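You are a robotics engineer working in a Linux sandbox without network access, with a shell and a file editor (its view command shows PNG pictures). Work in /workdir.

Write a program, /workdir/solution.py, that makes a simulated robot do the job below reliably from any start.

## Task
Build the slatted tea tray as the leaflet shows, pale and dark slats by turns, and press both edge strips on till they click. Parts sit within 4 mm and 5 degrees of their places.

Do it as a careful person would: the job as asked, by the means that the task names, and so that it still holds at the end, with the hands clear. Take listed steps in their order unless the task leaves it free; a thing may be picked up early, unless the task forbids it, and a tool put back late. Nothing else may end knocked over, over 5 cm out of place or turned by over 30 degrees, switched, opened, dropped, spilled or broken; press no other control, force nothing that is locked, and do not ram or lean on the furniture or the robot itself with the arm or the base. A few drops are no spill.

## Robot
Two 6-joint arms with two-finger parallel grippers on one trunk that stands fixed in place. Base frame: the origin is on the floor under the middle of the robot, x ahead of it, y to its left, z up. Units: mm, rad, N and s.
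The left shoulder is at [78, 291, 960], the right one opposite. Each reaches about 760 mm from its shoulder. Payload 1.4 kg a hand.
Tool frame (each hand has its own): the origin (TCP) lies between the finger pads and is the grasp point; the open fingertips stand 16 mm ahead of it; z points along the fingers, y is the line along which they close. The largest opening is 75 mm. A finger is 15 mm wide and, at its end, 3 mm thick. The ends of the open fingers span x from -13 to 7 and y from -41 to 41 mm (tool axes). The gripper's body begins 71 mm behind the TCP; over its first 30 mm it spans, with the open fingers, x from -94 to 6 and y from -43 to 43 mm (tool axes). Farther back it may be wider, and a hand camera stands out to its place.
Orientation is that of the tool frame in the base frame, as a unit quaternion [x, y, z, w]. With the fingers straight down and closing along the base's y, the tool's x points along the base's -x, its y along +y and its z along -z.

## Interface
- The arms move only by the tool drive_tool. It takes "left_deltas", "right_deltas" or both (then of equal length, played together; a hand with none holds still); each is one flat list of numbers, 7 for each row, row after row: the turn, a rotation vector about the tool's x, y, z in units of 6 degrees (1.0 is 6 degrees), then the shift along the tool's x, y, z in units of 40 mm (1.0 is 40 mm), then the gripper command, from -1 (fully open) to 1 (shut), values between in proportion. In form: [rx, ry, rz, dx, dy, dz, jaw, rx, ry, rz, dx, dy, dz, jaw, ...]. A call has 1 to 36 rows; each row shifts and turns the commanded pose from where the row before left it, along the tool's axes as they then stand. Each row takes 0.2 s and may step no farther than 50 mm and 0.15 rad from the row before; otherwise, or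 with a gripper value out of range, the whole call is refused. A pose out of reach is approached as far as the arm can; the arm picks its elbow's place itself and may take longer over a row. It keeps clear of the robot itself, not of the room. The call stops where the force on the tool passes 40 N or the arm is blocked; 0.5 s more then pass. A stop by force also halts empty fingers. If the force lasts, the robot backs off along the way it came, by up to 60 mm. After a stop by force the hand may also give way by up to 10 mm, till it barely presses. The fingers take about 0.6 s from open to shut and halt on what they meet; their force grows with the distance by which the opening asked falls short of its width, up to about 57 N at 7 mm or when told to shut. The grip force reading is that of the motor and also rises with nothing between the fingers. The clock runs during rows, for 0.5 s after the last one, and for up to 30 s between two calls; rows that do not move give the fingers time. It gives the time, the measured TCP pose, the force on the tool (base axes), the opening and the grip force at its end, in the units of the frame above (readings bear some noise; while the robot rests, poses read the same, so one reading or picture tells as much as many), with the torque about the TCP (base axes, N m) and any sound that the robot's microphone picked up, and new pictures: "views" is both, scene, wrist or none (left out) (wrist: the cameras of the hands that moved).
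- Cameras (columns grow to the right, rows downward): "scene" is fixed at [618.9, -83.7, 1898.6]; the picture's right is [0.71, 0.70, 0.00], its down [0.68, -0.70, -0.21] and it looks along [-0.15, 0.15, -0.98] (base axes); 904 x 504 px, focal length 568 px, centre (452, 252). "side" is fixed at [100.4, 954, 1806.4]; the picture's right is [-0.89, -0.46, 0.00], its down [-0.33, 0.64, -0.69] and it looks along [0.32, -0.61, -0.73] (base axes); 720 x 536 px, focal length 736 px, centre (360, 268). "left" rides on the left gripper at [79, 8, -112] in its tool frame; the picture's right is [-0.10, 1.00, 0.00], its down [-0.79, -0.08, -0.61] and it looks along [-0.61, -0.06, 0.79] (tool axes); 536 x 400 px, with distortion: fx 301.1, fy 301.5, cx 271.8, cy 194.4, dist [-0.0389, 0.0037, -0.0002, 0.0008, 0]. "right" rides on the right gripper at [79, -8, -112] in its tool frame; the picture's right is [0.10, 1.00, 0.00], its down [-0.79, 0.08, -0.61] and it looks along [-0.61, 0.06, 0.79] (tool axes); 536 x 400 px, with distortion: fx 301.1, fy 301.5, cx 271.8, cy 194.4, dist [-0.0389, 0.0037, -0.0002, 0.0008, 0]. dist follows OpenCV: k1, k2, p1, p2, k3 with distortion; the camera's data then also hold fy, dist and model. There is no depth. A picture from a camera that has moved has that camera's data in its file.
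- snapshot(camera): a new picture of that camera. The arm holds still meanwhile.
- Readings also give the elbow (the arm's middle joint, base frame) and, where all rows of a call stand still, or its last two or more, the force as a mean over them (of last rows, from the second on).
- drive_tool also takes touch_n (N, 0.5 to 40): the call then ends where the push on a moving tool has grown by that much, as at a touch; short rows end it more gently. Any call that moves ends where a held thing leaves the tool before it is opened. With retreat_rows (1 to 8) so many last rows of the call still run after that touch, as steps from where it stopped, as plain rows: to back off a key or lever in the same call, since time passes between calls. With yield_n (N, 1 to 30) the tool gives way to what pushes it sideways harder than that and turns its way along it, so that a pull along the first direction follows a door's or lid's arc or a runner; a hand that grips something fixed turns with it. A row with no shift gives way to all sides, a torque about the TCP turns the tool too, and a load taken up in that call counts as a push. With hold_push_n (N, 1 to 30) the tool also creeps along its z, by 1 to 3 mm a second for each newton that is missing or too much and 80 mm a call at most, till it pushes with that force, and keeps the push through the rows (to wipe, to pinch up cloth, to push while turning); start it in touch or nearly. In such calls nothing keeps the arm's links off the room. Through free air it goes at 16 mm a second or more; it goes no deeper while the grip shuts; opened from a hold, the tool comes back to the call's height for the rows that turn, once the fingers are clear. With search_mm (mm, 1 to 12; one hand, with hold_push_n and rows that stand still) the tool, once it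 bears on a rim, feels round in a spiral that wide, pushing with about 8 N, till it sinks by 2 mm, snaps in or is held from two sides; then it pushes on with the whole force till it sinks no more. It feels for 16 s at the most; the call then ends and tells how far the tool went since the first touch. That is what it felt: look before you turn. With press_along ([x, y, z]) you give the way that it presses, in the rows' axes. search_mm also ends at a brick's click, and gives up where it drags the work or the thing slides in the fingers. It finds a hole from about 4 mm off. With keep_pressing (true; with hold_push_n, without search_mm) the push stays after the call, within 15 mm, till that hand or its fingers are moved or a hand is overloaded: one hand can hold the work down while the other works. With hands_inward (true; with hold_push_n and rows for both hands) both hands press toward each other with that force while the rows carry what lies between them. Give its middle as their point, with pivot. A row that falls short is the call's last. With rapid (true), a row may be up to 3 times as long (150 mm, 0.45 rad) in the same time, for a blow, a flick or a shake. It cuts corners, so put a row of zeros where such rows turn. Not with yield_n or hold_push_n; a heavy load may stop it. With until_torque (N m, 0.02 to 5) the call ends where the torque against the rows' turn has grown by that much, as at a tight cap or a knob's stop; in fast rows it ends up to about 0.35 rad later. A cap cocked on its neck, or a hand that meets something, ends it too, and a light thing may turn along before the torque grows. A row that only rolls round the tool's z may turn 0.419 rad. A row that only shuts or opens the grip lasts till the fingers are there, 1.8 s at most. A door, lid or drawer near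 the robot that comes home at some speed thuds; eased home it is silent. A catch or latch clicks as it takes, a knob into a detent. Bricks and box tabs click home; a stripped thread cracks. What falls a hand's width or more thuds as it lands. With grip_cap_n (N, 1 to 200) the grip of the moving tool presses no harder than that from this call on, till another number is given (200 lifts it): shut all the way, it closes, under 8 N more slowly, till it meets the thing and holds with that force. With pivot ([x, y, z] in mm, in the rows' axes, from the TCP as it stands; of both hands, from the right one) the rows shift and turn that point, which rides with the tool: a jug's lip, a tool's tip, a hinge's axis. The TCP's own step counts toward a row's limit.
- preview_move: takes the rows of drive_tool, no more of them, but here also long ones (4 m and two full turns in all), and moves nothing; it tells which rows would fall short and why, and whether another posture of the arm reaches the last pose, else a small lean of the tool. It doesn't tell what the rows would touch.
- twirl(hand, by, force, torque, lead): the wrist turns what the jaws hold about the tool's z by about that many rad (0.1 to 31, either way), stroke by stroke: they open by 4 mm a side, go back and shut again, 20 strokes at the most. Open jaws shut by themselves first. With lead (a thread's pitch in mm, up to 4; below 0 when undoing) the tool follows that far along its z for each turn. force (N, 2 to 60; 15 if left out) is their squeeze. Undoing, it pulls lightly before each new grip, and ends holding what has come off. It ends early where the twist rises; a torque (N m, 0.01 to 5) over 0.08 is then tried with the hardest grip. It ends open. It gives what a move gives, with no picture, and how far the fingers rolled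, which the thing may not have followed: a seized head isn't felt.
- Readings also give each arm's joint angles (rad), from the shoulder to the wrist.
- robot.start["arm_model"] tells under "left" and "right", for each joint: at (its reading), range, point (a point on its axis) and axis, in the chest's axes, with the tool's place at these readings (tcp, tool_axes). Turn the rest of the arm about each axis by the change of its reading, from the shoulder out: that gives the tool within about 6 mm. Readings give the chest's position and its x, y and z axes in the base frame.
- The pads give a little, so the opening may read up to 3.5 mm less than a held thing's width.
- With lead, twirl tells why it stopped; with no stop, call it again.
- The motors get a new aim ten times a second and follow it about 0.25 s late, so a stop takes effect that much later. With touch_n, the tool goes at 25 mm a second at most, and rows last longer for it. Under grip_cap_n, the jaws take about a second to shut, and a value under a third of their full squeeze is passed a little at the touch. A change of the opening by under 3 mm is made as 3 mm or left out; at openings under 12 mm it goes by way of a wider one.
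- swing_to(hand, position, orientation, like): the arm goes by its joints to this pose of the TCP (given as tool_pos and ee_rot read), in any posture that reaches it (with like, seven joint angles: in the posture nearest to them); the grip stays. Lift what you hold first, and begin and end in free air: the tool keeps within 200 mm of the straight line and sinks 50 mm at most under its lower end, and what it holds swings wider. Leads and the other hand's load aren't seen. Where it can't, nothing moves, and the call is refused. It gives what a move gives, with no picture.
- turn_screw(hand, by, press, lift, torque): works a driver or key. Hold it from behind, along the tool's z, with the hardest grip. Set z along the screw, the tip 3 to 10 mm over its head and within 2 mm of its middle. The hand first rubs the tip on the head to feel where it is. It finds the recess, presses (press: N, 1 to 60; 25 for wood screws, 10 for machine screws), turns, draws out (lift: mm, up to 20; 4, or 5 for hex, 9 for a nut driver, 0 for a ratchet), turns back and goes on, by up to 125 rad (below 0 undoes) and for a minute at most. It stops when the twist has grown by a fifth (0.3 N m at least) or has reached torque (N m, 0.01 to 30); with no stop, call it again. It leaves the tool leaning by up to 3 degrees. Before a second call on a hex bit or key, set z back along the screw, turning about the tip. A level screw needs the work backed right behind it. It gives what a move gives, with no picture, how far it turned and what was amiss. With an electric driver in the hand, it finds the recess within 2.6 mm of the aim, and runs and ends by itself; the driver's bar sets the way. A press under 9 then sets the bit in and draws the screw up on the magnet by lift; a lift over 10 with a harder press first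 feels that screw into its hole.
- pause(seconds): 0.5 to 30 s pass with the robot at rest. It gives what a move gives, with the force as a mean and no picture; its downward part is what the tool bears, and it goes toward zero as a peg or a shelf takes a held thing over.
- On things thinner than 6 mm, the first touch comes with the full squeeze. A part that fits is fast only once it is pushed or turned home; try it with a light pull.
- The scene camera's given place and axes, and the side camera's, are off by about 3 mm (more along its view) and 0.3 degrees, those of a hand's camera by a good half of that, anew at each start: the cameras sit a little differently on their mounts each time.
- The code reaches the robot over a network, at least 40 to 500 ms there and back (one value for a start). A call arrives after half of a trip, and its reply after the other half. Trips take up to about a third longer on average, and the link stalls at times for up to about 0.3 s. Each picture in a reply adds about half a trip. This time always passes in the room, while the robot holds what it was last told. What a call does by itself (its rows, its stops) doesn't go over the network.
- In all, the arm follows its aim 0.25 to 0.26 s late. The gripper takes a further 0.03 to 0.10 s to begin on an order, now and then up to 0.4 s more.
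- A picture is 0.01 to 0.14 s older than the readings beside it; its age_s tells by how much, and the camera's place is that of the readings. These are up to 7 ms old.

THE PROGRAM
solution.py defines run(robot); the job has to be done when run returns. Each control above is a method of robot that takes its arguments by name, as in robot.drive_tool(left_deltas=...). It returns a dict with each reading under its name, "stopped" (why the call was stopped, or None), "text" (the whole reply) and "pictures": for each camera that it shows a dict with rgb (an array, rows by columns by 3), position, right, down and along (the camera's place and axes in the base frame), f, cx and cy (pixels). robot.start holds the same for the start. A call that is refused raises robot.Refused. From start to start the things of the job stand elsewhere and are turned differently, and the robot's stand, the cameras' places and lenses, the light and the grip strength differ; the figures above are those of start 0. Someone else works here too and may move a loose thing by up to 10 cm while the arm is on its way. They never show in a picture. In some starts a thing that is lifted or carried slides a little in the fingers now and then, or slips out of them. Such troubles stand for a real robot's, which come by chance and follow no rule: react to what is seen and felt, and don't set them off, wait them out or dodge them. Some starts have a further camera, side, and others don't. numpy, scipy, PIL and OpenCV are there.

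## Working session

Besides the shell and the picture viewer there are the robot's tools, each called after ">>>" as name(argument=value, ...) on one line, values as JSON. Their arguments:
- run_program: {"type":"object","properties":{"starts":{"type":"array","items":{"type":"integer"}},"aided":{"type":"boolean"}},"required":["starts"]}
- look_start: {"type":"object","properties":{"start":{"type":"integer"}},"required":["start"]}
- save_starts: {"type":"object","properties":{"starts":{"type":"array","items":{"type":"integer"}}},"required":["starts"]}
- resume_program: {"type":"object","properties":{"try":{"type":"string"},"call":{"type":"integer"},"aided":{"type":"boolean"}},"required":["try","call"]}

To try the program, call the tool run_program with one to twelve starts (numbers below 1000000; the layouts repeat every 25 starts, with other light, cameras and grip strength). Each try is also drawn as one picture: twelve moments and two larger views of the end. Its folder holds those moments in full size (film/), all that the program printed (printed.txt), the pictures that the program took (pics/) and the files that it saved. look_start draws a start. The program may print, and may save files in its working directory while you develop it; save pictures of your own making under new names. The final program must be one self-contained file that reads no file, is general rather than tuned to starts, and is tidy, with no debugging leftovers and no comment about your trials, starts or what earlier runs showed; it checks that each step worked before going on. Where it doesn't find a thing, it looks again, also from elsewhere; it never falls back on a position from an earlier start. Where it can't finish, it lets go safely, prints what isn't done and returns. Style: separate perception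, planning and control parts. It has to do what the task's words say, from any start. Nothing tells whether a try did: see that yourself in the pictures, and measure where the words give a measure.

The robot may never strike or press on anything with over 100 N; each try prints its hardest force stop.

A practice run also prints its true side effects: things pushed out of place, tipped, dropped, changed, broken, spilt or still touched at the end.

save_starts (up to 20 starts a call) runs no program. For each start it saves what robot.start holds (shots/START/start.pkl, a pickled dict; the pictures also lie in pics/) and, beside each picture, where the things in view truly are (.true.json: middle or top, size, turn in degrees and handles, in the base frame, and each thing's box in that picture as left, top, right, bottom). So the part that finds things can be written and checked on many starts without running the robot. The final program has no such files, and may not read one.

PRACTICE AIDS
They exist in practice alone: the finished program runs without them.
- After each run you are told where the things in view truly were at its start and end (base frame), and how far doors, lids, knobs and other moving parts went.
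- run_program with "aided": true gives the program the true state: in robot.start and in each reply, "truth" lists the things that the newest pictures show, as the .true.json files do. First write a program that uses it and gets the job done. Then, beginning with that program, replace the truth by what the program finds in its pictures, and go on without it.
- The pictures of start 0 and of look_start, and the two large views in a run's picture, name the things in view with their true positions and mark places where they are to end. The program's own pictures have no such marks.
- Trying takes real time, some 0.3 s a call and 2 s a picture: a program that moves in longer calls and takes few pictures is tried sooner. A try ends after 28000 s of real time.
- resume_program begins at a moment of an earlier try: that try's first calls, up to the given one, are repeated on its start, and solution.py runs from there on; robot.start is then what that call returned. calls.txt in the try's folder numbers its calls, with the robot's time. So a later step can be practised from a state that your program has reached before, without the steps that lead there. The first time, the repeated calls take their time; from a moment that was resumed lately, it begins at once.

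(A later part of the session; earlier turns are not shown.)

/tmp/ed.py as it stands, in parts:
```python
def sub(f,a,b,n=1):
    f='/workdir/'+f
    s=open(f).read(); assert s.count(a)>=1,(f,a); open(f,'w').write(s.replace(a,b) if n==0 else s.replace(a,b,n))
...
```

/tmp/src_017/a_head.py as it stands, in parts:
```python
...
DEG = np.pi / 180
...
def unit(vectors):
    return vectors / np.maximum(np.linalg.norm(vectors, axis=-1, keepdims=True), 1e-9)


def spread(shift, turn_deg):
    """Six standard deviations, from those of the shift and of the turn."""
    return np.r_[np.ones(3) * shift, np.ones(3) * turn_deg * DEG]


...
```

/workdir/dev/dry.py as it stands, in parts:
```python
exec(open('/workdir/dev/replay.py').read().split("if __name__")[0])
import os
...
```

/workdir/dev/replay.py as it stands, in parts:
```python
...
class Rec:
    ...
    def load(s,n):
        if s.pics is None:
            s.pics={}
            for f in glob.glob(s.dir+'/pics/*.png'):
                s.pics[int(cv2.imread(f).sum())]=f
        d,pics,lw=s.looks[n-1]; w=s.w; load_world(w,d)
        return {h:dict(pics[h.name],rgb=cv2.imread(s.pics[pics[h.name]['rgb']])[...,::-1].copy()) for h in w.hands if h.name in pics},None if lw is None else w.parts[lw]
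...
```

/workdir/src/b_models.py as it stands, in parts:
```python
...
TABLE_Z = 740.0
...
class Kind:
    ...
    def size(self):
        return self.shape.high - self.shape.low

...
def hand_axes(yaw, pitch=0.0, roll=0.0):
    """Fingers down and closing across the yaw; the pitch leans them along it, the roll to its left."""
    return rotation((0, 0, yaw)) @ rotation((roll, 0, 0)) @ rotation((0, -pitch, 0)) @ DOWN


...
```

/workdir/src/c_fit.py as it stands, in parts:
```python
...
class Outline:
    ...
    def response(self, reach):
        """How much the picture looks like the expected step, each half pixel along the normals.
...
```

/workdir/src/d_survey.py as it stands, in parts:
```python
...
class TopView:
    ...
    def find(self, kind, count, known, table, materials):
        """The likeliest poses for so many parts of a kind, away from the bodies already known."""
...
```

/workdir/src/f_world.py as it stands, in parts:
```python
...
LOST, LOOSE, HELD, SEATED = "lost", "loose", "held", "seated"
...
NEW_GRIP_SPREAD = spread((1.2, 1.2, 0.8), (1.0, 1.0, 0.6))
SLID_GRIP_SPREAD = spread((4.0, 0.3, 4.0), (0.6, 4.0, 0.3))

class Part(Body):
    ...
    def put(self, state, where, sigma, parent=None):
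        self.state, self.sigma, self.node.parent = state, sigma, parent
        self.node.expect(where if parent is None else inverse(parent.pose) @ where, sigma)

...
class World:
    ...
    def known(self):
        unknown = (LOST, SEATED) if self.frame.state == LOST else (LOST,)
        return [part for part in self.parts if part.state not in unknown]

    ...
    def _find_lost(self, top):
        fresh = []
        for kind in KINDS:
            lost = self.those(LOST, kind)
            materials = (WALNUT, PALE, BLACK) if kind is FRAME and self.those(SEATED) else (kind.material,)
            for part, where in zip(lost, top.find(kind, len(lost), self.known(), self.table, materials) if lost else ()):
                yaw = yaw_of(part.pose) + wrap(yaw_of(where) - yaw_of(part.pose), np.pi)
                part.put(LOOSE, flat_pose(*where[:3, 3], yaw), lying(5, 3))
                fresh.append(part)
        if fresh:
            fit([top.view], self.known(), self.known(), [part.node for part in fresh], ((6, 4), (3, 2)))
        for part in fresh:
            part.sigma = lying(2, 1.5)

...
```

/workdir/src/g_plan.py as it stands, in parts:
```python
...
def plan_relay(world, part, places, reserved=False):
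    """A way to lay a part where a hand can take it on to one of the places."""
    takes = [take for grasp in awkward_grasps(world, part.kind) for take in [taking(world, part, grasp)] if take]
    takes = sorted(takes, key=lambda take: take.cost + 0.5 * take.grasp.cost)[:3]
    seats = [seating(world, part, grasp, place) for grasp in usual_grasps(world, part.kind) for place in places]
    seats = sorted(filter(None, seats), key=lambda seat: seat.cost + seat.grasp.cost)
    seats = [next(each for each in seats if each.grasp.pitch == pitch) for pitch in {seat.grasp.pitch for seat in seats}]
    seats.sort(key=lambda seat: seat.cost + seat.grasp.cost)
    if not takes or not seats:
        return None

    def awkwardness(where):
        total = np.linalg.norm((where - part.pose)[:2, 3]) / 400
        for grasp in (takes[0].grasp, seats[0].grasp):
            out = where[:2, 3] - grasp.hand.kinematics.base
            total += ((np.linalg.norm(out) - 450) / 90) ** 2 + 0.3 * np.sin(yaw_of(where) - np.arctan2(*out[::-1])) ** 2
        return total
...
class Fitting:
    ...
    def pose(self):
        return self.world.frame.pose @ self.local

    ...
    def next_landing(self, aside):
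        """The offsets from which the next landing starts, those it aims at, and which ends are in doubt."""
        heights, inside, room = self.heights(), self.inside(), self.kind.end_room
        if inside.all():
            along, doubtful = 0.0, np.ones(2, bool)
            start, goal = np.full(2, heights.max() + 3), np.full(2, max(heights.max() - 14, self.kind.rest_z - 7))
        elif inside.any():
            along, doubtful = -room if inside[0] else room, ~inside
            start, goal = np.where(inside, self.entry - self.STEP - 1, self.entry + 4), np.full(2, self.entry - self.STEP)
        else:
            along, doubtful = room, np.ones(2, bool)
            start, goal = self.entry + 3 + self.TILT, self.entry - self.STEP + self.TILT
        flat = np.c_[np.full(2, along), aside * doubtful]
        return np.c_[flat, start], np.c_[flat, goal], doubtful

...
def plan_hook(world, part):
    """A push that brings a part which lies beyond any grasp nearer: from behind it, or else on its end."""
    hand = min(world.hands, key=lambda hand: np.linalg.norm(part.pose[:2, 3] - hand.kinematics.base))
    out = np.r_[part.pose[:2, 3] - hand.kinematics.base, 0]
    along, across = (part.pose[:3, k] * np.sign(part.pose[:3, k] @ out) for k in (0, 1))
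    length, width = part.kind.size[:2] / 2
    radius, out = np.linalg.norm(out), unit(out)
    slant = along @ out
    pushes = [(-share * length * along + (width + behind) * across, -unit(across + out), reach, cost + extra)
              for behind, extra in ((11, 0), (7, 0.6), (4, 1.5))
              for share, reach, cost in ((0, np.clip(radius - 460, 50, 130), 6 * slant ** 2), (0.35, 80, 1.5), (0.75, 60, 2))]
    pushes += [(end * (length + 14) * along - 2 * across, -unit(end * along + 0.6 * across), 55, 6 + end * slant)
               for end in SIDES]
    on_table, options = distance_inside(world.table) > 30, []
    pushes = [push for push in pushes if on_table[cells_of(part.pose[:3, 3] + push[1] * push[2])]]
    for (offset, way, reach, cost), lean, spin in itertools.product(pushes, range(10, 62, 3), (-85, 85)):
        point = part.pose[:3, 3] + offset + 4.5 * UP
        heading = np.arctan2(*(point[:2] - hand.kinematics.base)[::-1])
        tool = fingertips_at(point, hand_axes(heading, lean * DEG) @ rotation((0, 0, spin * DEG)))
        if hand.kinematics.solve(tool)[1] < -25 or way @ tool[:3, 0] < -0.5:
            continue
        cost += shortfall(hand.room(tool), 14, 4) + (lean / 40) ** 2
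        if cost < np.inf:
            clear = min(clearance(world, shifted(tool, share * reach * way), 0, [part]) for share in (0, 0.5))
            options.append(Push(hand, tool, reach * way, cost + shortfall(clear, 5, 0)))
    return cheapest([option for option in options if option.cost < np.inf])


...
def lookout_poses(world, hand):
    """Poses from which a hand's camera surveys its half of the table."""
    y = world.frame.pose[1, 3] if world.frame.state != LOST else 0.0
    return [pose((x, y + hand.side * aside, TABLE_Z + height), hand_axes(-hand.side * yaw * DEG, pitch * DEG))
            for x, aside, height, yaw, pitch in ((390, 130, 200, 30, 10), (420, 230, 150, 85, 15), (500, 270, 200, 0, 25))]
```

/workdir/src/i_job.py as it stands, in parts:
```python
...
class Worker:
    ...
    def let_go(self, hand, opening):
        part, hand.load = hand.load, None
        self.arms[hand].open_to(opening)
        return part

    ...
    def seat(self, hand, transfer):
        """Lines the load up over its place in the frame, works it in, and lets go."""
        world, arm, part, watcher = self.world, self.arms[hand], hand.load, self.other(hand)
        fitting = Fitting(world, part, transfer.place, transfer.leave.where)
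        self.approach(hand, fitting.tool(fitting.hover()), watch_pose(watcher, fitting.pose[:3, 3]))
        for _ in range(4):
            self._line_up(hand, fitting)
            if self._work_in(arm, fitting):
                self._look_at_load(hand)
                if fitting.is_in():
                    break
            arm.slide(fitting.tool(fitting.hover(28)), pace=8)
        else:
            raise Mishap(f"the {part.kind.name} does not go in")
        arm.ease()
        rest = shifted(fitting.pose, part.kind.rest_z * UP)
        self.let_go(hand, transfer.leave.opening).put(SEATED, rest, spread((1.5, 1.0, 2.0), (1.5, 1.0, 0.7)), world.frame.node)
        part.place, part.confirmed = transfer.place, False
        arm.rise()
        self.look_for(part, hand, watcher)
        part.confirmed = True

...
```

```bash
cd /workdir && cat src/c_fit.py src/d_survey.py
```

```text
# ======================================================================================
# Perception: fitting the models' edges to pictures
# ======================================================================================

class Node:
    """An uncertain pose, relative to its parent. With no spread it is taken as known."""

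    def __init__(self, local, sigma=None, parent=None):
        self.local, self.parent = local, parent
        self.expect(local, sigma)

    def expect(self, local, sigma):
        """Sets the prior, from six standard deviations or from their covariance."""
        self.local = self.mean = local
        self.covariance = np.diag(np.square(sigma)) if np.ndim(sigma) == 1 else sigma
        self.information = None if sigma is None else np.linalg.inv(self.covariance)

    @property
    def pose(self):
        return self.local if self.parent is None else self.parent.pose @ self.local

    def chain(self):
        return [self] + (self.parent.chain() if self.parent else [])


class Body:
    """A shape that rides on a node."""

    def __init__(self, shape, node):
        self.shape, self.node = shape, node

    @property
    def pose(self):
        return self.node.pose


class View:
    """A picture with its camera, the robot's bodies that may hide things, and where the table is bare."""

    def __init__(self, picture, node, screens=(), ground=None):
        self.image = cv2.GaussianBlur(picture["rgb"].astype(np.float32), (0, 0), 0.6)
        self.focal = np.array([picture["f"], picture.get("fy", picture["f"])])
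        self.centre = np.array([picture["cx"], picture["cy"]]) - 0.5
        self.lens = np.asarray(picture.get("dist", np.zeros(5)), float)
        self.node, self.screens, self.ground = node, list(screens), ground

    def project(self, points):
        """Pixels of points given in the base frame; far off the picture for those out of view."""
        seen = transform(inverse(self.node.pose), points)
        depth = np.maximum(seen[..., 2], 1.0)
        x, y = seen[..., 0] / depth, seen[..., 1] / depth
        k1, k2, p1, p2, _ = self.lens
        square = np.minimum(x * x + y * y, 4.0)
        radial = 1 + square * (k1 + square * k2)
        bent = np.stack([x * radial + 2 * p1 * x * y + p2 * (square + 2 * x * x),
                         y * radial + p1 * (square + 2 * y * y) + 2 * p2 * x * y], axis=-1)
        return np.where(((seen[..., 2] > 20) & (square < 4))[..., None], bent * self.focal + self.centre, -1e4)

    def contains(self, pixels, margin=3):
        height, width = self.image.shape[:2]
        return ((pixels >= margin) & (pixels <= np.array([width, height]) - 1 - margin)).all(axis=-1)

    def colours(self, pixels):
        """Colours at a table of pixels."""
        return cv2.remap(self.image, pixels.astype(np.float32), None, cv2.INTER_LINEAR,
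                         borderMode=cv2.BORDER_REPLICATE)

    def cast(self, targets, bodies):
        """What the camera sees toward each target: the share of the way, material and normal."""
        origin = self.node.pose[:3, 3]
        rays = targets - origin
        share = np.where(rays[:, 2] < -1e-6, (TABLE_Z - 0.3 - origin[2]) / np.minimum(rays[:, 2], -1e-6), 1e6)
        material, normal = np.full(len(rays), TABLE), np.tile(UP, (len(rays), 1))
        if self.ground is not None:
            material[~self.ground[cells_of(origin + rays * share[:, None])]] = OTHER
        for body in list(bodies) + self.screens:
            place = body.pose
            start, local = transform(inverse(place), origin), rays @ place[:3, :3]
            near = np.arange(len(rays))
            if body.shape.bounds.depth(start) > 0:
                near = np.flatnonzero(np.isfinite(body.shape.bounds.hit(start, local)[0]))
            for solid in body.shape.solids if len(near) else ():
                entry, face = solid.hit(start, local[near])
                nearer = entry < share[near]
                rows = near[nearer]
                share[rows], material[rows] = entry[nearer], solid.material
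                normal[rows] = face[nearer] @ place[:3, :3].T
        return share, material, normal


SINK = 1.0


def expected_colour(material, normal):
    return COLOURS[material] * (0.6 + 0.4 * np.clip(normal[:, 2:], -0.3, 1))


def hue(colours):
    """Two colour ratios, which shade leaves as they are."""
    return -np.diff(np.log(colours + 4), axis=-1)


class Outline:
    """The edge points of one body that one view should show, and the step in colour across each."""

    LEAST_CONTRAST = 18.0
    CLEAR_HUE_STEP = 0.25

    def __init__(self, view, body, bodies):
        self.view, self.body = view, body
        shape, place = body.shape, body.pose
        points = transform(place, shape.points)
        self.resting = np.outer(points[:, 2] < TABLE_Z + FEET_Z + 0.5, UP)
        sight = unit(view.node.pose[:3, 3] - points) @ place[:3, :3]
        facing = np.maximum((sight * shape.first_faces).sum(1), (sight * shape.second_faces).sum(1))
        self.rows = np.flatnonzero((facing > 0.05) & view.contains(view.project(points)))
        self.contrast, self.hue_step = np.zeros((0, 3)), np.zeros((0, 2))
        if len(self.rows):
            self._keep_visible(points[self.rows], bodies)
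        self.found = self.normals = np.zeros((len(self.rows), 2))
        self.weights = np.zeros(len(self.rows))

    def _keep_visible(self, points, bodies):
        view = self.view
        sight = points - view.node.pose[:3, 3]
        distance = np.linalg.norm(sight, axis=1)
        across = unit(np.cross(sight, self.body.shape.tangents[self.rows] @ self.body.pose[:3, :3].T))
        pixel = across * (distance / view.focal[0])[:, None]
        offsets = (-2.2, -0.3, 0.3, 2.2, 0.0)
        targets = np.vstack([points + offset * pixel for offset in offsets])
        share, material, normal = view.cast(targets, bodies)
        colour = expected_colour(material, normal).reshape(len(offsets), -1, 3)
        share, material = share.reshape(len(offsets), -1), material.reshape(len(offsets), -1)
        contrast = colour[2] - colour[1]
        size = np.linalg.norm(contrast, axis=1)
        beside = np.linalg.norm(colour[0] - colour[1], axis=1) + np.linalg.norm(colour[3] - colour[2], axis=1)
        keep = ((1 - share[4]) * distance < 0.6) & (material != OTHER).all(axis=0) & (size > self.LEAST_CONTRAST)
        keep &= beside < 0.8 * size
        toward = view.project(points + pixel) - view.project(points)
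        self.rows = self.rows[keep]
        flip = np.sign((self.geometry()[2] * toward[keep]).sum(1))
        self.contrast = contrast[keep] * flip[:, None]
        self.hue_step = (hue(colour[2]) - hue(colour[1]))[keep] * flip[:, None]

    def __len__(self):
        return len(self.rows)

    def points(self):
        """The points in the base frame. Edges that rest on the table show a little above it."""
        return transform(self.body.pose, self.body.shape.points[self.rows]) + self.resting[self.rows] * SINK

    def geometry(self):
        """The points in the base frame, their pixels, the edges' normals and spacing in pixels."""
        shape, place, points = self.body.shape, self.body.pose, self.points()
        pixels = self.view.project(points)
        along = (self.view.project(points + 0.1 * shape.tangents[self.rows] @ place[:3, :3].T) - pixels) * 10
        return points, pixels, unit(along[:, ::-1] * (1, -1)), np.linalg.norm(along, axis=1)

    def response(self, reach):
        """How much the picture looks like the expected step, each half pixel along the normals.

        Shadows may turn a step in brightness round, so between unlike hues it is the hue that tells.
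        """
        _, pixels, normals, spacing = self.geometry()
        offsets = np.arange(-reach - 1.5, reach + 1.51, 0.5)
        line = pixels[:, None] + offsets[:, None] * normals[:, None]
        along = (normals[:, ::-1] * (1, -1) * np.minimum(spacing / 3, 2.0)[:, None])[:, None]
        profile = sum(self.view.colours(line + k * along) for k in (-1, 0, 1)) / 3
        steps, hues = profile[:, 5:-1] - profile[:, 1:-5], hue(profile)
        size, hue_size = (np.linalg.norm(step, axis=1)[:, None] for step in (self.contrast, self.hue_step))
        agreement = np.einsum("nkc,nc->nk", hues[:, 6:] - hues[:, :-6], self.hue_step) / np.maximum(hue_size, 0.1) ** 2
        by_hue = hue_size > self.CLEAR_HUE_STEP
        steepness = np.where(by_hue, np.linalg.norm(steps, axis=2), np.einsum("nkc,nc->nk", steps, unit(self.contrast)))
        strength = steepness * np.where(by_hue, np.clip(2.5 * agreement - 0.25, -1, 1), 1)
        size = np.where(by_hue, np.minimum(size, 60), size)
        return offsets[3:-3], strength / size, size[:, 0], steepness

    def measure(self, reach):
        """Seeks each point's edge within so many pixels."""
        _, pixels, self.normals, spacing = self.geometry()
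        offsets, response, size, steepness = self.response(reach)
        middle = response[:, 1:-1]
        peaks = (middle >= response[:, :-2]) & (middle > response[:, 2:]) & (middle > 0.1) & (middle * size[:, None] > 5)
        score = np.where(peaks, np.minimum(middle, 0.45) * np.exp(-(offsets[1:-1] / reach) ** 2), 0)
        rows, best = np.arange(len(self)), score.argmax(axis=1) + 1
        before, peak, after = (steepness[rows, best + k] for k in (-1, 0, 1))
        fine = np.clip(0.25 * (after - before) / np.maximum(2 * peak - before - after, 1e-6), -0.6, 0.6)
        self.found = pixels + (offsets[best] + fine)[:, None] * self.normals
        self.weights = (score.max(axis=1) > 0) * np.minimum(spacing / 6, 1) * np.clip(response[rows, best] * size / 30, 0, 1)
        self.weights *= 1 - 0.8 * self.resting[self.rows, 2]

    def misses(self):
        """How far, in pixels, each point lies from the edge found for it."""
        return ((self.geometry()[1] - self.found) * self.normals).sum(1)

    def crosswise(self):
        """Which of the points lie on edges that tell the body's place along its length."""
        return np.abs(unit(self.body.shape.tangents[self.rows])[:, 0]) < 0.8

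    def support(self):
        """How many points lie on an edge in the picture, and of how many. Faint edges count less."""
        found = (self.weights > 0) & (np.abs(self.misses()) < 1.2)
        worth = np.where(np.linalg.norm(self.hue_step, axis=1) > 0.1, 1.0, np.where(found, 0.3, 0.12))
        return np.array([worth @ found, worth.sum()])

    def jacobians(self):
        """For each uncertain node, how the misses change with a step of it."""
        points = self.points()
        pixels = self.view.project(points)
        slope = np.stack([((self.view.project(points + 0.05 * axis) - pixels) * self.normals).sum(1) * 20
                          for axis in np.eye(3)], axis=1)
        of_body, of_view = self.body.node.chain(), self.view.node.chain()
        for node in of_body + of_view:
            if node.information is not None and (node in of_body) != (node in of_view):
                place = node.pose
                local = slope @ place[:3, :3] * (1 if node in of_body else -1)
                yield node, np.c_[local, np.cross(transform(inverse(place), points), local)]


PIXEL_NOISE = 0.8


def adjust(outlines, nodes, tolerance):
    """One robust Gauss-Newton step on the nodes. Returns the posterior information matrix."""
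    where = {node: slice(6 * k, 6 * k + 6) for k, node in enumerate(nodes)}
    information, gradient = np.zeros((6 * len(nodes),) * 2), np.zeros(6 * len(nodes))
    for node, block in where.items():
        information[block, block] += node.information
        gradient[block] += node.information @ step_between(node.mean, node.local)
    for outline in outlines:
        misses = outline.misses()
        weights = outline.weights / (1 + (misses / tolerance) ** 2) ** 2 / PIXEL_NOISE ** 2
        blocks = [(where[node], jacobian) for node, jacobian in outline.jacobians() if node in where]
        for block, jacobian in blocks:
            gradient[block] += jacobian.T @ (weights * misses)
            for other, second in blocks:
                information[block, other] += jacobian.T @ (weights[:, None] * second)
    step = -np.linalg.solve(information, gradient)
    for node, block in where.items():
        node.local = node.local @ step_pose(step[block])
    return information


def outlines_of(views, targets, bodies):
    every = (Outline(view, body, bodies) for view in views for body in targets)
    return [outline for outline in every if len(outline)]


def fit(views, targets, bodies, nodes, reaches=((8, 5), (3, 2))):
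    """Moves the nodes till the targets' edges lie on those in the pictures. Returns the outlines."""
    for stage in reaches:
        outlines = outlines_of(views, targets, bodies)
        for reach in stage:
            for outline in outlines:
                outline.measure(reach)
            for share in (0.8, 0.5):
                information = adjust(outlines, nodes, share * reach)
    covariance = np.linalg.inv(information)
    for k, node in enumerate(nodes):
        node.covariance = covariance[6 * k:6 * k + 6, 6 * k:6 * k + 6]
    return outlines


def camera_pose(picture):
    u, _, v = np.linalg.svd(np.c_[picture["right"], picture["down"], picture["along"]])
    return pose(picture["position"], u @ v)


def hand_bodies(node, opening, own_camera):
    bodies = [Body(PALM, node)] + [Body(FINGERS[side], Node(pose((0, side * opening / 2, 0)), parent=node))
                                   for side in SIDES]
    return bodies if own_camera else bodies + [Body(CAMERA_MOUNT, node)]


def slide_search(view, outlines, reach, turns=(0.0,)):
    """The turn of the camera that lays the outlines best on the picture's edges."""
    blurred = cv2.GaussianBlur(view.image, (0, 0), 2.0)
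    slopes = np.dstack([cv2.Sobel(blurred, -1, 1, 0), cv2.Sobel(blurred, -1, 0, 1)]) / 8
    points, _, normals, spacing = (np.concatenate(x) for x in zip(*(o.geometry() for o in outlines)))
    contrast = np.vstack([o.contrast for o in outlines])
    pick = np.flatnonzero(np.diff(np.floor(np.cumsum(spacing) / max(spacing.sum() / 400, 6)), prepend=0))
    size = np.linalg.norm(contrast[pick], axis=1)
    pattern = (normals[pick, :, None] * (contrast[pick] / size[:, None] ** 2)[:, None]).reshape(-1, 6)
    seen = transform(inverse(view.node.pose), points[pick])
    angles = np.arange(-reach, reach + 1e-9, 2.5 / view.focal[0])
    best = (-np.inf, None)
    for turn, tilt in itertools.product(turns, angles):
        vectors = np.c_[np.full(len(angles), tilt), angles, np.full(len(angles), turn)]
        turned = np.einsum("nj,kji->kni", seen, Rotation.from_rotvec(vectors).as_matrix())
        pixels = view.project(transform(view.node.pose, turned))
        column, row = np.clip(np.rint(pixels), 0, np.array(slopes.shape[1::-1]) - 1).astype(int).transpose(2, 0, 1)
        response = np.clip((slopes[row, column] * pattern).sum(-1) * 6, -0.3, 0.7) * view.contains(pixels)
        scores = response @ np.minimum(size / 120, 1)
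        if scores.max() > best[0]:
            best = (scores.max(), vectors[scores.argmax()])
    return pose(axes=rotation(best[1]))


def length_search(body, outlines, reach):
    """The shift of a body along its length that lays its ends and marks best on the pictures' edges."""
    start, shifts, scores = body.node.local, np.arange(-reach, reach + 0.1, 0.5), []
    crosswise = [outline.crosswise() for outline in outlines]
    for shift in shifts:
        body.node.local = start @ pose((shift, 0, 0))
        scores.append(sum((np.clip(outline.response(0)[1][rows, 0], -0.2, 0.7)
                           * np.minimum(outline.geometry()[3][rows] / 6, 1)).sum()
                          for outline, rows in zip(outlines, crosswise)))
    body.node.local = start
    scores = np.array(scores)
    return shifts[scores.argmax()] if scores.max() > 1.3 * scores[np.abs(shifts) <= 1].max() + 0.6 else 0.0


# ======================================================================================
# Perception: finding parts, and free room, in a picture of the whole table
# ======================================================================================

CELL = 3.0
GRID = np.stack(np.meshgrid(np.arange(220, 920, CELL), np.arange(-680, 760, CELL), indexing="ij"), axis=-1)


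def cells_of(points):
    """Row and column in the table's grid."""
    cells = np.rint((np.asarray(points)[..., :2] - GRID[0, 0]) / CELL).astype(int)
    return tuple(np.moveaxis(np.clip(cells, 0, np.array(GRID.shape[:2]) - 1), -1, 0))


def fill_hull(points):
    mask = np.zeros(GRID.shape[:2], np.uint8)
    corners = np.rint((points[:, 1::-1] - GRID[0, 0, ::-1]) / CELL * 16).astype(np.int32)
    return cv2.fillConvexPoly(mask, cv2.convexHull(corners), 1, shift=4) > 0


def distance_inside(mask):
    """How far each cell lies from the mask's border, in mm."""
    return (cv2.distanceTransform(mask.astype(np.uint8), cv2.DIST_L2, 5) - 0.5) * CELL


def grown(mask, margin):
    return distance_inside(~mask) <= margin


def ramp(values, low, high):
    return np.clip((values - low) / (high - low), 0, 1)


def template(size, yaw, smear):
    """Averaging kernels for a rectangle's inside, surround and ends. Its height smears it sideways."""
    half = np.ceil((np.hypot(*size[:2]) / 2 + np.linalg.norm(smear) + 20) / CELL)
    cells = np.dstack(np.mgrid[-half:half + 1, -half:half + 1]) * CELL
    beyond = np.array([np.abs((cells + share * smear) @ rotation((0, 0, yaw))[:2, :2]) - size[:2] / 2
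                       for share in (-0.5, 0, 0.5)])
    outside = beyond.max(axis=-1).min(axis=0)
    kernels = (ramp(outside, 0.5, -2.5) * ramp(outside, -30, -27), ramp(outside, 1.5, 4.5) * ramp(outside, 11, 8),
               ramp(outside, 4, 7) * ramp(outside, 20, 17) * ramp(beyond[1, ..., 1], 0.5, -2.5))
    return [(kernel / kernel.sum()).astype(np.float32) for kernel in kernels]


class TopView:
    """A picture laid out on the table's grid and sorted into materials."""

    LEAST_SCORE = 0.6

    def __init__(self, view):
        self.view = view
        cells = np.dstack([GRID, np.full(GRID.shape[:2], TABLE_Z)])
        self.open = view.cast(cells.reshape(-1, 3), [])[0].reshape(GRID.shape[:2]) > 0.98
        self.table_colour = self._table_colour()
        self.bare = self.materials(0.0)[TABLE] > 0.5

    def _colours(self, height):
        pixels = self.view.project(np.dstack([GRID, np.full(GRID.shape[:2], TABLE_Z + height)]))
        return self.view.colours(pixels) + 4.0, self.view.contains(pixels) & self.open

    def _table_colour(self):
        """The bare table's colour in each cell, as the light falls."""
        colours, seen = self._colours(0.0)
        logs = np.log(colours)
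        middle = seen & (np.abs(GRID - (520, 30)) < (210, 480)).all(axis=-1)
        if middle.sum() < 500:
            return COLOURS[TABLE]
        usual = np.median(logs[middle & (logs[..., 2] >= np.percentile(logs[middle][:, 2], 45))], axis=0)
        x, y = ((GRID - GRID[middle].mean(axis=0)) / 400).transpose(2, 0, 1)
        terms, light = np.stack([np.ones_like(x), x, y, y * y], axis=-1), 0.0
        for tolerance in (0.25, 0.15, 0.12):
            miss = logs - usual - light
            alike = middle & (np.abs(miss[..., 1]) < tolerance) & (np.abs(miss[..., 0] - miss[..., 2]) < tolerance / 2.5)
            known = terms[alike]
            light = terms @ np.linalg.solve(known.T @ known + 5 * np.eye(4), known.T @ (logs[alike] - usual))
        return np.exp(usual + np.clip(light, -0.5, 0.5))

    def materials(self, height):
        """For each material, how much each cell looks like it at this height over the table."""
        colours, seen = self._colours(height)
        red, light, blue = np.log(colours / self.table_colour).astype(np.float32).transpose(2, 0, 1)
        redder, yellower = cv2.medianBlur(red - light, 3), cv2.medianBlur(light - blue, 3)
        dim = seen * ramp(light, -0.25, -0.45)
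        brown = dim * ramp(redder, 0.04, 0.1) * ramp(redder - yellower, 0.0, 0.07)
        return {TABLE: seen * ramp(light, -0.6, -0.45) * ramp(np.abs(yellower - 0.02), 0.085, 0.055)
                * ramp(redder, 0.09, 0.05),
                PALE: seen * ramp(yellower, 0.08, 0.18) * ramp(yellower - redder, -0.03, 0.04),
                DARK: brown * ramp(redder, 0.14, 0.24), WALNUT: brown,
                BLACK: dim * ramp(yellower, 0.0, -0.05) * ramp(redder, 0.06, 0.02)}

    def silhouette(self, body, height):
        """The cells that a body covers in the picture."""
        origin = self.view.node.pose[:3, 3]
        corners = [solid.corners for solid in body.shape.solids if solid.material != BRASS]
        rays = transform(body.pose, np.vstack(corners)) - origin
        return fill_hull(origin + rays * ((TABLE_Z + height - origin[2]) / np.minimum(rays[:, 2:], -1.0)))

    def shows_gone(self, body):
        """Whether there is bare table where the body should show."""
        return distance_inside(self.silhouette(body, 0.0) & self.bare).max() > 7

    def table_top(self):
        """The cells within the table's outline."""
        core = distance_inside(self.bare) > 8
        _, labels, stats, _ = cv2.connectedComponentsWithStats(core.astype(np.uint8))
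        pieces = np.flatnonzero(stats[1:, cv2.CC_STAT_AREA] > 0.15 * stats[1:, cv2.CC_STAT_AREA].max()) + 1
        return np.pad(fill_hull(GRID[self.bare & grown(np.isin(labels, pieces), 12)])[1:-1, 1:-1], 1)

    def find(self, kind, count, known, table, materials):
        """The likeliest poses for so many parts of a kind, away from the bodies already known."""
        height = min(kind.size[2], WALL_Z)
        maps = self.materials(height / 2)
        taken = np.zeros(GRID.shape[:2], bool)
        for body in known:
            taken |= self.silhouette(body, height / 2)
        alike = (np.max([maps[material] for material in materials], axis=0) * ~taken).astype(np.float32)
        inside = alike + np.float32(0.4) * taken
        around = (np.maximum(maps[TABLE], 0.7 * taken) * table + 0.7 * ~table * (1 - inside)).astype(np.float32)
        sight = np.array([520, 30, TABLE_Z]) - self.view.node.pose[:3, 3]
        smear = sight[:2] / sight[2] * height * (height > 30)
        yaws = np.linspace(0, np.pi, int(kind.size[0] / 4), endpoint=False)
        scores = np.array([sum(weight * cv2.filter2D(image, -1, kernel) for weight, image, kernel in
                               zip((1, 1, -0.6), (inside, around, alike * table), template(kind.size, yaw, smear))) - 1
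                           for yaw in yaws])
        scores *= distance_inside(table) > 6
        found = []
        while len(found) < count and scores.max() > self.LEAST_SCORE:
            turn, row, column = np.unravel_index(scores.argmax(), scores.shape)
            found.append(flat_pose(*GRID[row, column], TABLE_Z, yaws[turn]))
            scores *= ~grown(fill_hull(transform(found[-1], kind.shape.bounds.corners)), 9)
        return found
```

```bash
cd /workdir && cat src/e_kinematics.py
```

```text
# ======================================================================================
# Planning: an arm's kinematics, and how far its hand truly lies from its readings
# ======================================================================================

def angle_about(axis, start, end):
    return np.arctan2(np.linalg.det([axis, start, end]), start @ end - (axis @ start) * (axis @ end))


class Kinematics:
    """A base swing, three parallel joints and a two-joint wrist, from the robot's own arm model."""

    def __init__(self, model, chest):
        used = [k for k, axis in enumerate(model["axis"]) if np.any(axis)]
        self.at, self.limits = np.array(model["at"])[used], np.array(model["range"])[used]
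        self.axes, self.points = unit(np.array(model["axis"])[used]), np.array(model["point"])[used] + chest
        self.rest = pose(np.add(model["tcp"], chest), Rotation.from_matrix(np.transpose(model["tool_axes"])).as_matrix())
        self.wrist = self.points[5] + self.axes[5] * ((self.points[4] - self.points[5]) @ self.axes[5])
        self.base = self.points[0, :2]
        self.links = np.diff(self.points[1:4], axis=0)
        self.lengths = np.linalg.norm(self.links, axis=1)
        self.straight_elbow = self.at[2] - angle_about(self.axes[1], *self.links)

    def solve(self, tool):
        """The joint angles for a pose, and the room in mm that the tightest joint has left."""
        base, shoulder, _, wrist_hinge = self.points[:4]
        swing_axis, hinge, _, _, side_axis, roll_axis = self.axes
        move = tool @ inverse(self.rest)
        wrist = transform(move, self.wrist) - base
        swing = angle_about(swing_axis, self.wrist - base, wrist)
        back = rotation(-swing * swing_axis)
        turned = back @ move[:3, :3]
        side = np.arcsin(np.clip(hinge @ turned @ roll_axis, -1, 1)) - np.arcsin(hinge @ roll_axis)
        side *= np.sign(np.linalg.det([hinge, side_axis, roll_axis]))
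        sideways = rotation(side * side_axis)
        tilt = angle_about(hinge, sideways @ roll_axis, turned @ roll_axis)
        tilted = rotation(tilt * hinge)
        roll = angle_about(roll_axis, side_axis, (tilted @ sideways).T @ turned @ side_axis)
        span = base + back @ wrist - tilted @ (self.wrist - wrist_hinge) - shoulder
        cosine = (span @ span - self.lengths @ self.lengths) / (2 * self.lengths.prod())
        bend = np.arccos(np.clip(cosine, -1, 1)) - angle_about(hinge, *self.links)
        lift = angle_about(hinge, self.links[0] + rotation(bend * hinge) @ self.links[1], span)
        joints = wrap(self.at + (swing, lift, bend, tilt - lift - bend, side, roll))
        to_limits = min((joints - self.limits[:, 0]).min(), (self.limits[:, 1] - joints).min())
        return joints, min(self.lengths.sum() - np.linalg.norm(span), 100 * (to_limits - 0.1))

    def frames(self, joints):
        """The joints' axes and points at these angles."""
        move, axes, points = np.eye(4), [], []
        for axis, point, angle in zip(self.axes, self.points, joints - self.at):
            axes.append(move[:3, :3] @ axis)
            points.append(transform(move, point))
            turn = rotation(angle * axis)
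            move = move @ pose(point - turn @ point, turn)
        return np.array(axes), np.array(points)

    def polar(self, tool):
        """A pose as heading, radius and height about the arm's base, and the hand's three angles."""
        x, y = tool[:2, 3] - self.base
        heading, (yaw, pitch, roll) = np.arctan2(y, x), hand_angles(tool[:3, :3])
        return np.array([heading, np.hypot(x, y), tool[2, 3], wrap(yaw - heading), pitch, roll])

    def from_polar(self, heading, radius, z, yaw, pitch=0.0, roll=0.0):
        position = np.r_[self.base + radius * np.array([np.cos(heading), np.sin(heading)]), z]
        return pose(position, hand_axes(heading + yaw, pitch, roll))

    def within_reach(self, tool, room):
        """The pose itself, or the nearest in or out along the radius that leaves this room, or else any."""
        outward = np.r_[unit(tool[:2, 3] - self.base), 0]
        for least, shift in itertools.product((room, 0.5, -8), sorted(np.arange(-200, 100, 2.0), key=abs)):
            if self.solve(shifted(tool, shift * outward))[1] >= least:
                return shifted(tool, shift * outward)
        return None


class Calibration:
    """Learns the true tool pose from the hand camera: a Kalman filter over the arm's faults.

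    These are the joints' offsets, scales and play, the seat of the base and of the tool, and a
    remainder that holds only near the place where it was seen.
    """

    REMAINDER = spread(1.0, 0.25)
    PER_LOOK = spread(0.6, 0.15)

    def __init__(self, kinematics, reading):
        self.kinematics, self.reading = kinematics, reading
        sigma = np.r_[np.repeat((2.5, 0.7), 6) * DEG, np.array([0.15, 0.03, 0.08, 0.05, 0.08, 0.1]) * DEG,
                      spread(10, 1), spread(3, 1.5), self.REMAINDER]
        self.faults, self.covariance = np.zeros(len(sigma)), np.diag(sigma ** 2)
        self.play = np.zeros(6)

    def follow(self, reading):
        """Notes that the arm has moved."""
        turned = self.kinematics.solve(reading)[0] - self.kinematics.solve(self.reading)[0]
        self.play = np.clip(self.play + turned / (0.2 * DEG), -1, 1)
        travel = np.linalg.norm(step_between(self.reading, reading) * np.repeat((1, 200), 3))
        keep = np.ones(len(self.faults))
        keep[-6:] = np.exp(-travel / 300)
        self.faults *= keep
        self.covariance *= np.outer(keep, keep)
        self.covariance[-6:, -6:] += np.diag((1 - keep[-6:] ** 2) * self.REMAINDER ** 2)
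        self.reading = reading

    def _effects(self, reading):
        """The step of the tool, in its own axes, for each fault."""
        joints = self.kinematics.solve(reading)[0]
        axes, points = self.kinematics.frames(joints)
        axes, points = np.vstack([axes, np.eye(3)]), np.vstack([points, np.tile(points[0], (3, 1))])
        back = reading[:3, :3]
        turns = np.c_[np.cross(axes, reading[:3, 3] - points) @ back, axes @ back].T
        return np.c_[turns[:, :6], turns[:, :6] * (joints - (0, 0.7, 1.2, 1.0, 1.57, 0)), turns[:, :6] * self.play,
                     np.r_[back.T, np.zeros((3, 3))], turns[:, 6:], np.eye(6), np.eye(6)]

    def true_pose(self, reading):
        return reading @ step_pose(self._effects(reading) @ self.faults)

    def reading_for(self, true, rounds=3):
        reading = true
        for _ in range(rounds):
            reading = true @ inverse(step_pose(self._effects(reading) @ self.faults))
        return reading

    def move_tool(self, shift):
        self.faults[-12:-9] += shift

    def expect(self, node):
        """Sets the tool's node to what is known before a picture is fitted."""
        self.covariance[-6:, -6:] += np.diag(self.PER_LOOK ** 2)
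        effects = self._effects(self.reading)
        node.expect(self.true_pose(self.reading), effects @ self.covariance @ effects.T)

    def learn(self, node):
        effects = self._effects(self.reading)
        gain = self.covariance @ effects.T @ node.information
        self.faults += gain @ (step_between(self.reading, node.local) - effects @ self.faults)
        self.covariance -= gain @ (np.linalg.inv(node.information) - node.covariance) @ gain.T
```

```bash
cd /workdir && cat > /tmp/e1.py <<'EOF'
import sys; sys.path.insert(0,'/workdir/dev')
from ed import *
sub('src/c_fit.py','''        peaks = (middle >= response[:, :-2]) & (middle > response[:, 2:]) & (middle > 0.1) & (middle * size[:, None] > 5)
''','''        peaks = (middle >= response[:, :-2]) & (middle > response[:, 2:])
        peaks &= (middle > 0.1) & (middle * size[:, None] > 5)
''')
sub('src/c_fit.py','''        self.weights = (score.max(axis=1) > 0) * np.minimum(spacing / 6, 1) * np.clip(response[rows, best] * size / 30, 0, 1)
        self.weights *= 1 - 0.8 * self.resting[self.rows, 2]
''','''        clearness = (score.max(axis=1) > 0) * np.clip(response[rows, best] * size / 30, 0, 1)
        self.weights = clearness * np.minimum(spacing / 6, 1) * (1 - 0.8 * self.resting[self.rows, 2])
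''')
sub('src/d_survey.py','''            alike = middle & (np.abs(miss[..., 1]) < tolerance) & (np.abs(miss[..., 0] - miss[..., 2]) < tolerance / 2.5)
''','''            alike = middle & (np.maximum(np.abs(miss[..., 1]), 2.5 * np.abs(miss[..., 0] - miss[..., 2])) < tolerance)
''')
sub('src/e_kinematics.py','''        self.rest = pose(np.add(model["tcp"], chest), Rotation.from_matrix(np.transpose(model["tool_axes"])).as_matrix())
''','''        tool_axes = Rotation.from_matrix(np.transpose(model["tool_axes"])).as_matrix()
        self.rest = pose(np.add(model["tcp"], chest), tool_axes)
''')
sub('src/f_world.py','''            for part, where in zip(lost, top.find(kind, len(lost), self.known(), self.table, materials) if lost else ()):
''','''            found = top.find(kind, len(lost), self.known(), self.table, materials) if lost else ()
            for part, where in zip(lost, found):
''')
sub('src/g_plan.py','''    seats = sorted(filter(None, seats), key=lambda seat: seat.cost + seat.grasp.cost)
    seats = [next(each for each in seats if each.grasp.pitch == pitch) for pitch in {seat.grasp.pitch for seat in seats}]
    seats.sort(key=lambda seat: seat.cost + seat.grasp.cost)
''','''    best_by_pitch = {}
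    for seat in sorted(filter(None, seats), key=lambda seat: seat.cost + seat.grasp.cost):
        best_by_pitch.setdefault(seat.grasp.pitch, seat)
    seats = list(best_by_pitch.values())
''')
sub('src/g_plan.py','''            start, goal = np.where(inside, self.entry - self.STEP - 1, self.entry + 4), np.full(2, self.entry - self.STEP)
''','''            start, goal = self.entry + np.where(inside, -self.STEP - 1, 4), np.full(2, self.entry - self.STEP)
''')
sub('src/g_plan.py','''    pushes = [(-share * length * along + (width + behind) * across, -unit(across + out), reach, cost + extra)
              for behind, extra in ((11, 0), (7, 0.6), (4, 1.5))
              for share, reach, cost in ((0, np.clip(radius - 460, 50, 130), 6 * slant ** 2), (0.35, 80, 1.5), (0.75, 60, 2))]
''','''    spots = ((0, np.clip(radius - 460, 50, 130), 6 * slant ** 2), (0.35, 80, 1.5), (0.75, 60, 2))
    pushes = [(-share * length * along + (width + behind) * across, -unit(across + out), reach, cost + extra)
              for behind, extra in ((11, 0), (7, 0.6), (4, 1.5)) for share, reach, cost in spots]
''')
sub('src/g_plan.py','''    return [pose((x, y + hand.side * aside, TABLE_Z + height), hand_axes(-hand.side * yaw * DEG, pitch * DEG))
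            for x, aside, height, yaw, pitch in ((390, 130, 200, 30, 10), (420, 230, 150, 85, 15), (500, 270, 200, 0, 25))]''',
'''    lookouts = ((390, 130, 200, 30, 10), (420, 230, 150, 85, 15), (500, 270, 200, 0, 25))
    return [pose((x, y + hand.side * aside, TABLE_Z + height), hand_axes(-hand.side * yaw * DEG, pitch * DEG))
            for x, aside, height, yaw, pitch in lookouts]''')
sub('src/i_job.py','''        self.let_go(hand, transfer.leave.opening).put(SEATED, rest, spread((1.5, 1.0, 2.0), (1.5, 1.0, 0.7)), world.frame.node)
''','''        self.let_go(hand, transfer.leave.opening).put(SEATED, rest, NEW_SEAT_SPREAD, world.frame.node)
''')
sub('src/f_world.py','''SLID_GRIP_SPREAD =''','''NEW_SEAT_SPREAD = spread((1.5, 1.0, 2.0), (1.5, 1.0, 0.7))
SLID_GRIP_SPREAD =''')
EOF
python3 /tmp/e1.py; python3 dev/build.py; python3 dev/lint.py; OMP_NUM_THREADS=1 python3 dev/dry.py 3 17 22 2>&1 | tail -5 | cut -c1-250; dev/b
```

```text
2246 lines
unused ['_', '__len__', 'run']
undefined []
long []
    return self._map_async(func, iterable, mapstar, chunksize).get()
           ~~~~~~~~~~~~~~~~~~~~~~~~~~~~~~~~~~~~~~~~~~~~~~~~~~~~~~~^^
    raise self._value
AttributeError: type object 'R' has no attribute 'drive_tool'
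2384 lines
```

```bash
cd /workdir && grep -n "class R\b\|class R:\|Arm\.\|drive" dev/dry.py | head; sed -n 1,30p dev/dry.py | cut -c1-200
```

```text
exec(open('/workdir/dev/replay.py').read().split("if __name__")[0])
import os
_p=lambda *a:None
sys.path.insert(0,'/workdir/dev'); from lay import things
from multiprocessing import Pool
NAME={'frame':'tea tray frame','bearer':'notched bearer'}
def world_for(s):
    if s<12:
        r=Rec('018_start%d/'%s if 0 else '018_start%d'%s); r.dir='/workdir/runs/018_start%d'%s
        st,_,end=pickle.load(open(r.dir+'/looks.pkl','rb')); job=Job(type('R',(),{'start':st})); load_world(job.world,end); job.world.table=np.pad(job.world.table[1:-1,1:-1],1); return job
    st=pickle.load(open('/workdir/shots/%d/start.pkl'%s,'rb')); job=Job(type('R',(),{'start':st})); w=job.world
    w.survey([w.fixed_view(c,st['pictures'][c]) for c in w.cameras])
    T=things(s); got=[]
    for p in w.parts:
        for t in T:
            c=np.array(t['centre'][:2])
            if t['name']==NAME.get(p.kind.name,p.kind.name) and all(np.linalg.norm(c-g)>8 for g in got):
                got.append(c); p.put(LOOSE,flat_pose(*c,740,t.get('yaw',0)*DEG),lying(1,1)); break
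    pan=w.parts[1].pose; edge=GRID[...,1][w.table].min()
    w.table=(GRID[...,0]>(340 if s==20 else 295))&(GRID[...,1]>edge)
    w.foreign&=((GRID[...,0]>w.frame.pose[0,3]+115)&(GRID[...,1]>w.frame.pose[1,3]-190))|(GRID[...,1]>pan[1,3]+90)
    w.foreign|=(GRID[...,1]>pan[1,3]+110)
    return job
def dry(s):
    job=world_for(s); w=job.world; k=job.worker; log=[]; t0=time.time(); ims=[]
    def draw():
        im=np.full(GRID.shape[:2]+(3,),60,np.uint8); im[w.table]=(200,200,200); im[w.foreign]=(150,100,100)
        for p in w.those(LOOSE): im[p.footprint()]=COLOURS[p.kind.material][::-1]
        im=im[:200,90:470][::-1,::-1].copy(); cv2.putText(im,'%d'%s,(3,14),0,0.5,(0,255,255)); ims.append(im)
    def carry(t):
```

```bash
cd /workdir && sed -n 30,50p dev/dry.py | cut -c1-220
```

```text
    def carry(t):
        g=t.take.grasp; n=t.part.kind.name; n={'edge strip':'S','drip pan':'PAN','bearer':'B','pale slat':'p','dark slat':'d'}[n]
        r=min(g.hand.room(t.take.tool),g.hand.room(t.leave.tool))
        log.append('%s%s%s'%(n,'>(%d,%d|%d)'%(*t.leave.where[:2,3],yaw_of(t.leave.where)/DEG) if t.place is None else t.place,'' if r>20 and g.pitch<26*DEG else '[p%d r%d]'%(g.pitch/DEG+.1,r)))
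        if t.place is None: t.part.put(LOOSE,t.leave.where,lying(1,1))
        else: t.part.put(SEATED,t.leave.where,lying(1,1),w.frame.node); t.part.place=t.place
    def pull(goal):
        if plan_pull(w,goal) is None: raise Mishap('no pull')
        log.append('PULL(%d,%d)'%tuple(goal[:2,3])); w.frame.put(LOOSE,shifted(goal,(4,0,0)),lying(1,1)); draw()
    def hook(p):
        push=plan_hook(w,p)
        if push is None: raise Mishap('no hook')
        log.append('hook:%s%.1f'%(p.kind.name[:6],push.cost)); p.put(LOOSE,shifted(p.pose,push.shift*0.85),lying(1,1))
    def press(p): p.clicked=True
    k.carry_out,k.pull_frame,k.hook,k.press_strip=carry,pull,hook,press
    draw(); log.append('F(%d,%d)'%tuple(w.frame.pose[:2,3]))
    try:
        for _ in range(40):
            if not job.step(): break
    except Mishap as e: log.append('!!'+str(e))
    return '%d: %s (%.0fs)'%(s,' '.join(log),time.time()-t0),ims[int(os.environ.get('IM',-1))]
```

```bash
cd /workdir && sed -i 's/t.part.place=t.place$/t.part.place=t.place; t.part.confirmed=True/' dev/dry.py && OMP_NUM_THREADS=1 python3 dev/dry.py 3 17 22 2>&1 | tail -5 | cut -c1-250; python3 - <<'EOF'
import pickle,glob
for s in range(25):
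    try: st=pickle.load(open('/workdir/shots/%d/start.pkl'%s,'rb')); print(s,'side' in st['pictures'],end='; ')
    except Exception as e: pass
EOF
```

```text
3: F(587,96) PAN0[p30 r26] S>(490,418|14) S>(472,472|14) PULL(419,106) B0 B1 p0 p3 p2 p1[p30 r20] d2 hook:dark s0.4 d1 hook:dark s2.7 d>(400,-86|0)[p47 r12] d0 S0 S1 (27s)
17: F(569,-87) S>(322,-87|-90) S>(370,-87|-90) PULL(505,-47) PAN0[p30 r26] S>(472,238|0) S>(472,292|0) PULL(421,-52) B0 B1 p1 p2 p3 p0 d0[p15 r13] hook:dark s0.2 d1 hook:dark s3.2 d>(508,-338|0)[p47 r23] d2 S0 S1 (26s)
22: F(572,61) S>(322,61|-90) S>(370,61|-90) PULL(504,61) PAN0 S>(508,346|0) S>(490,400|0) PULL(420,56) B0 B1 p2 p3 p1 p>(382,-140|0) p0[p20 r19] d2 d>(382,-140|0)[p32 r11] d1 hook:dark s6.8 hook:dark s1.7 hook:dark s0.4 d0[p30 r24] S0 S1 (27s)
0 True; 1 True; 2 True; 3 True; 4 True; 5 True; 6 True; 7 True; 8 True; 9 True; 10 True; 11 True; 12 True; 13 True; 14 True; 15 True; 16 True; 17 True; 18 True; 19 True; 20 True; 21 True; 22 True; 23 True; 24 True; 
```

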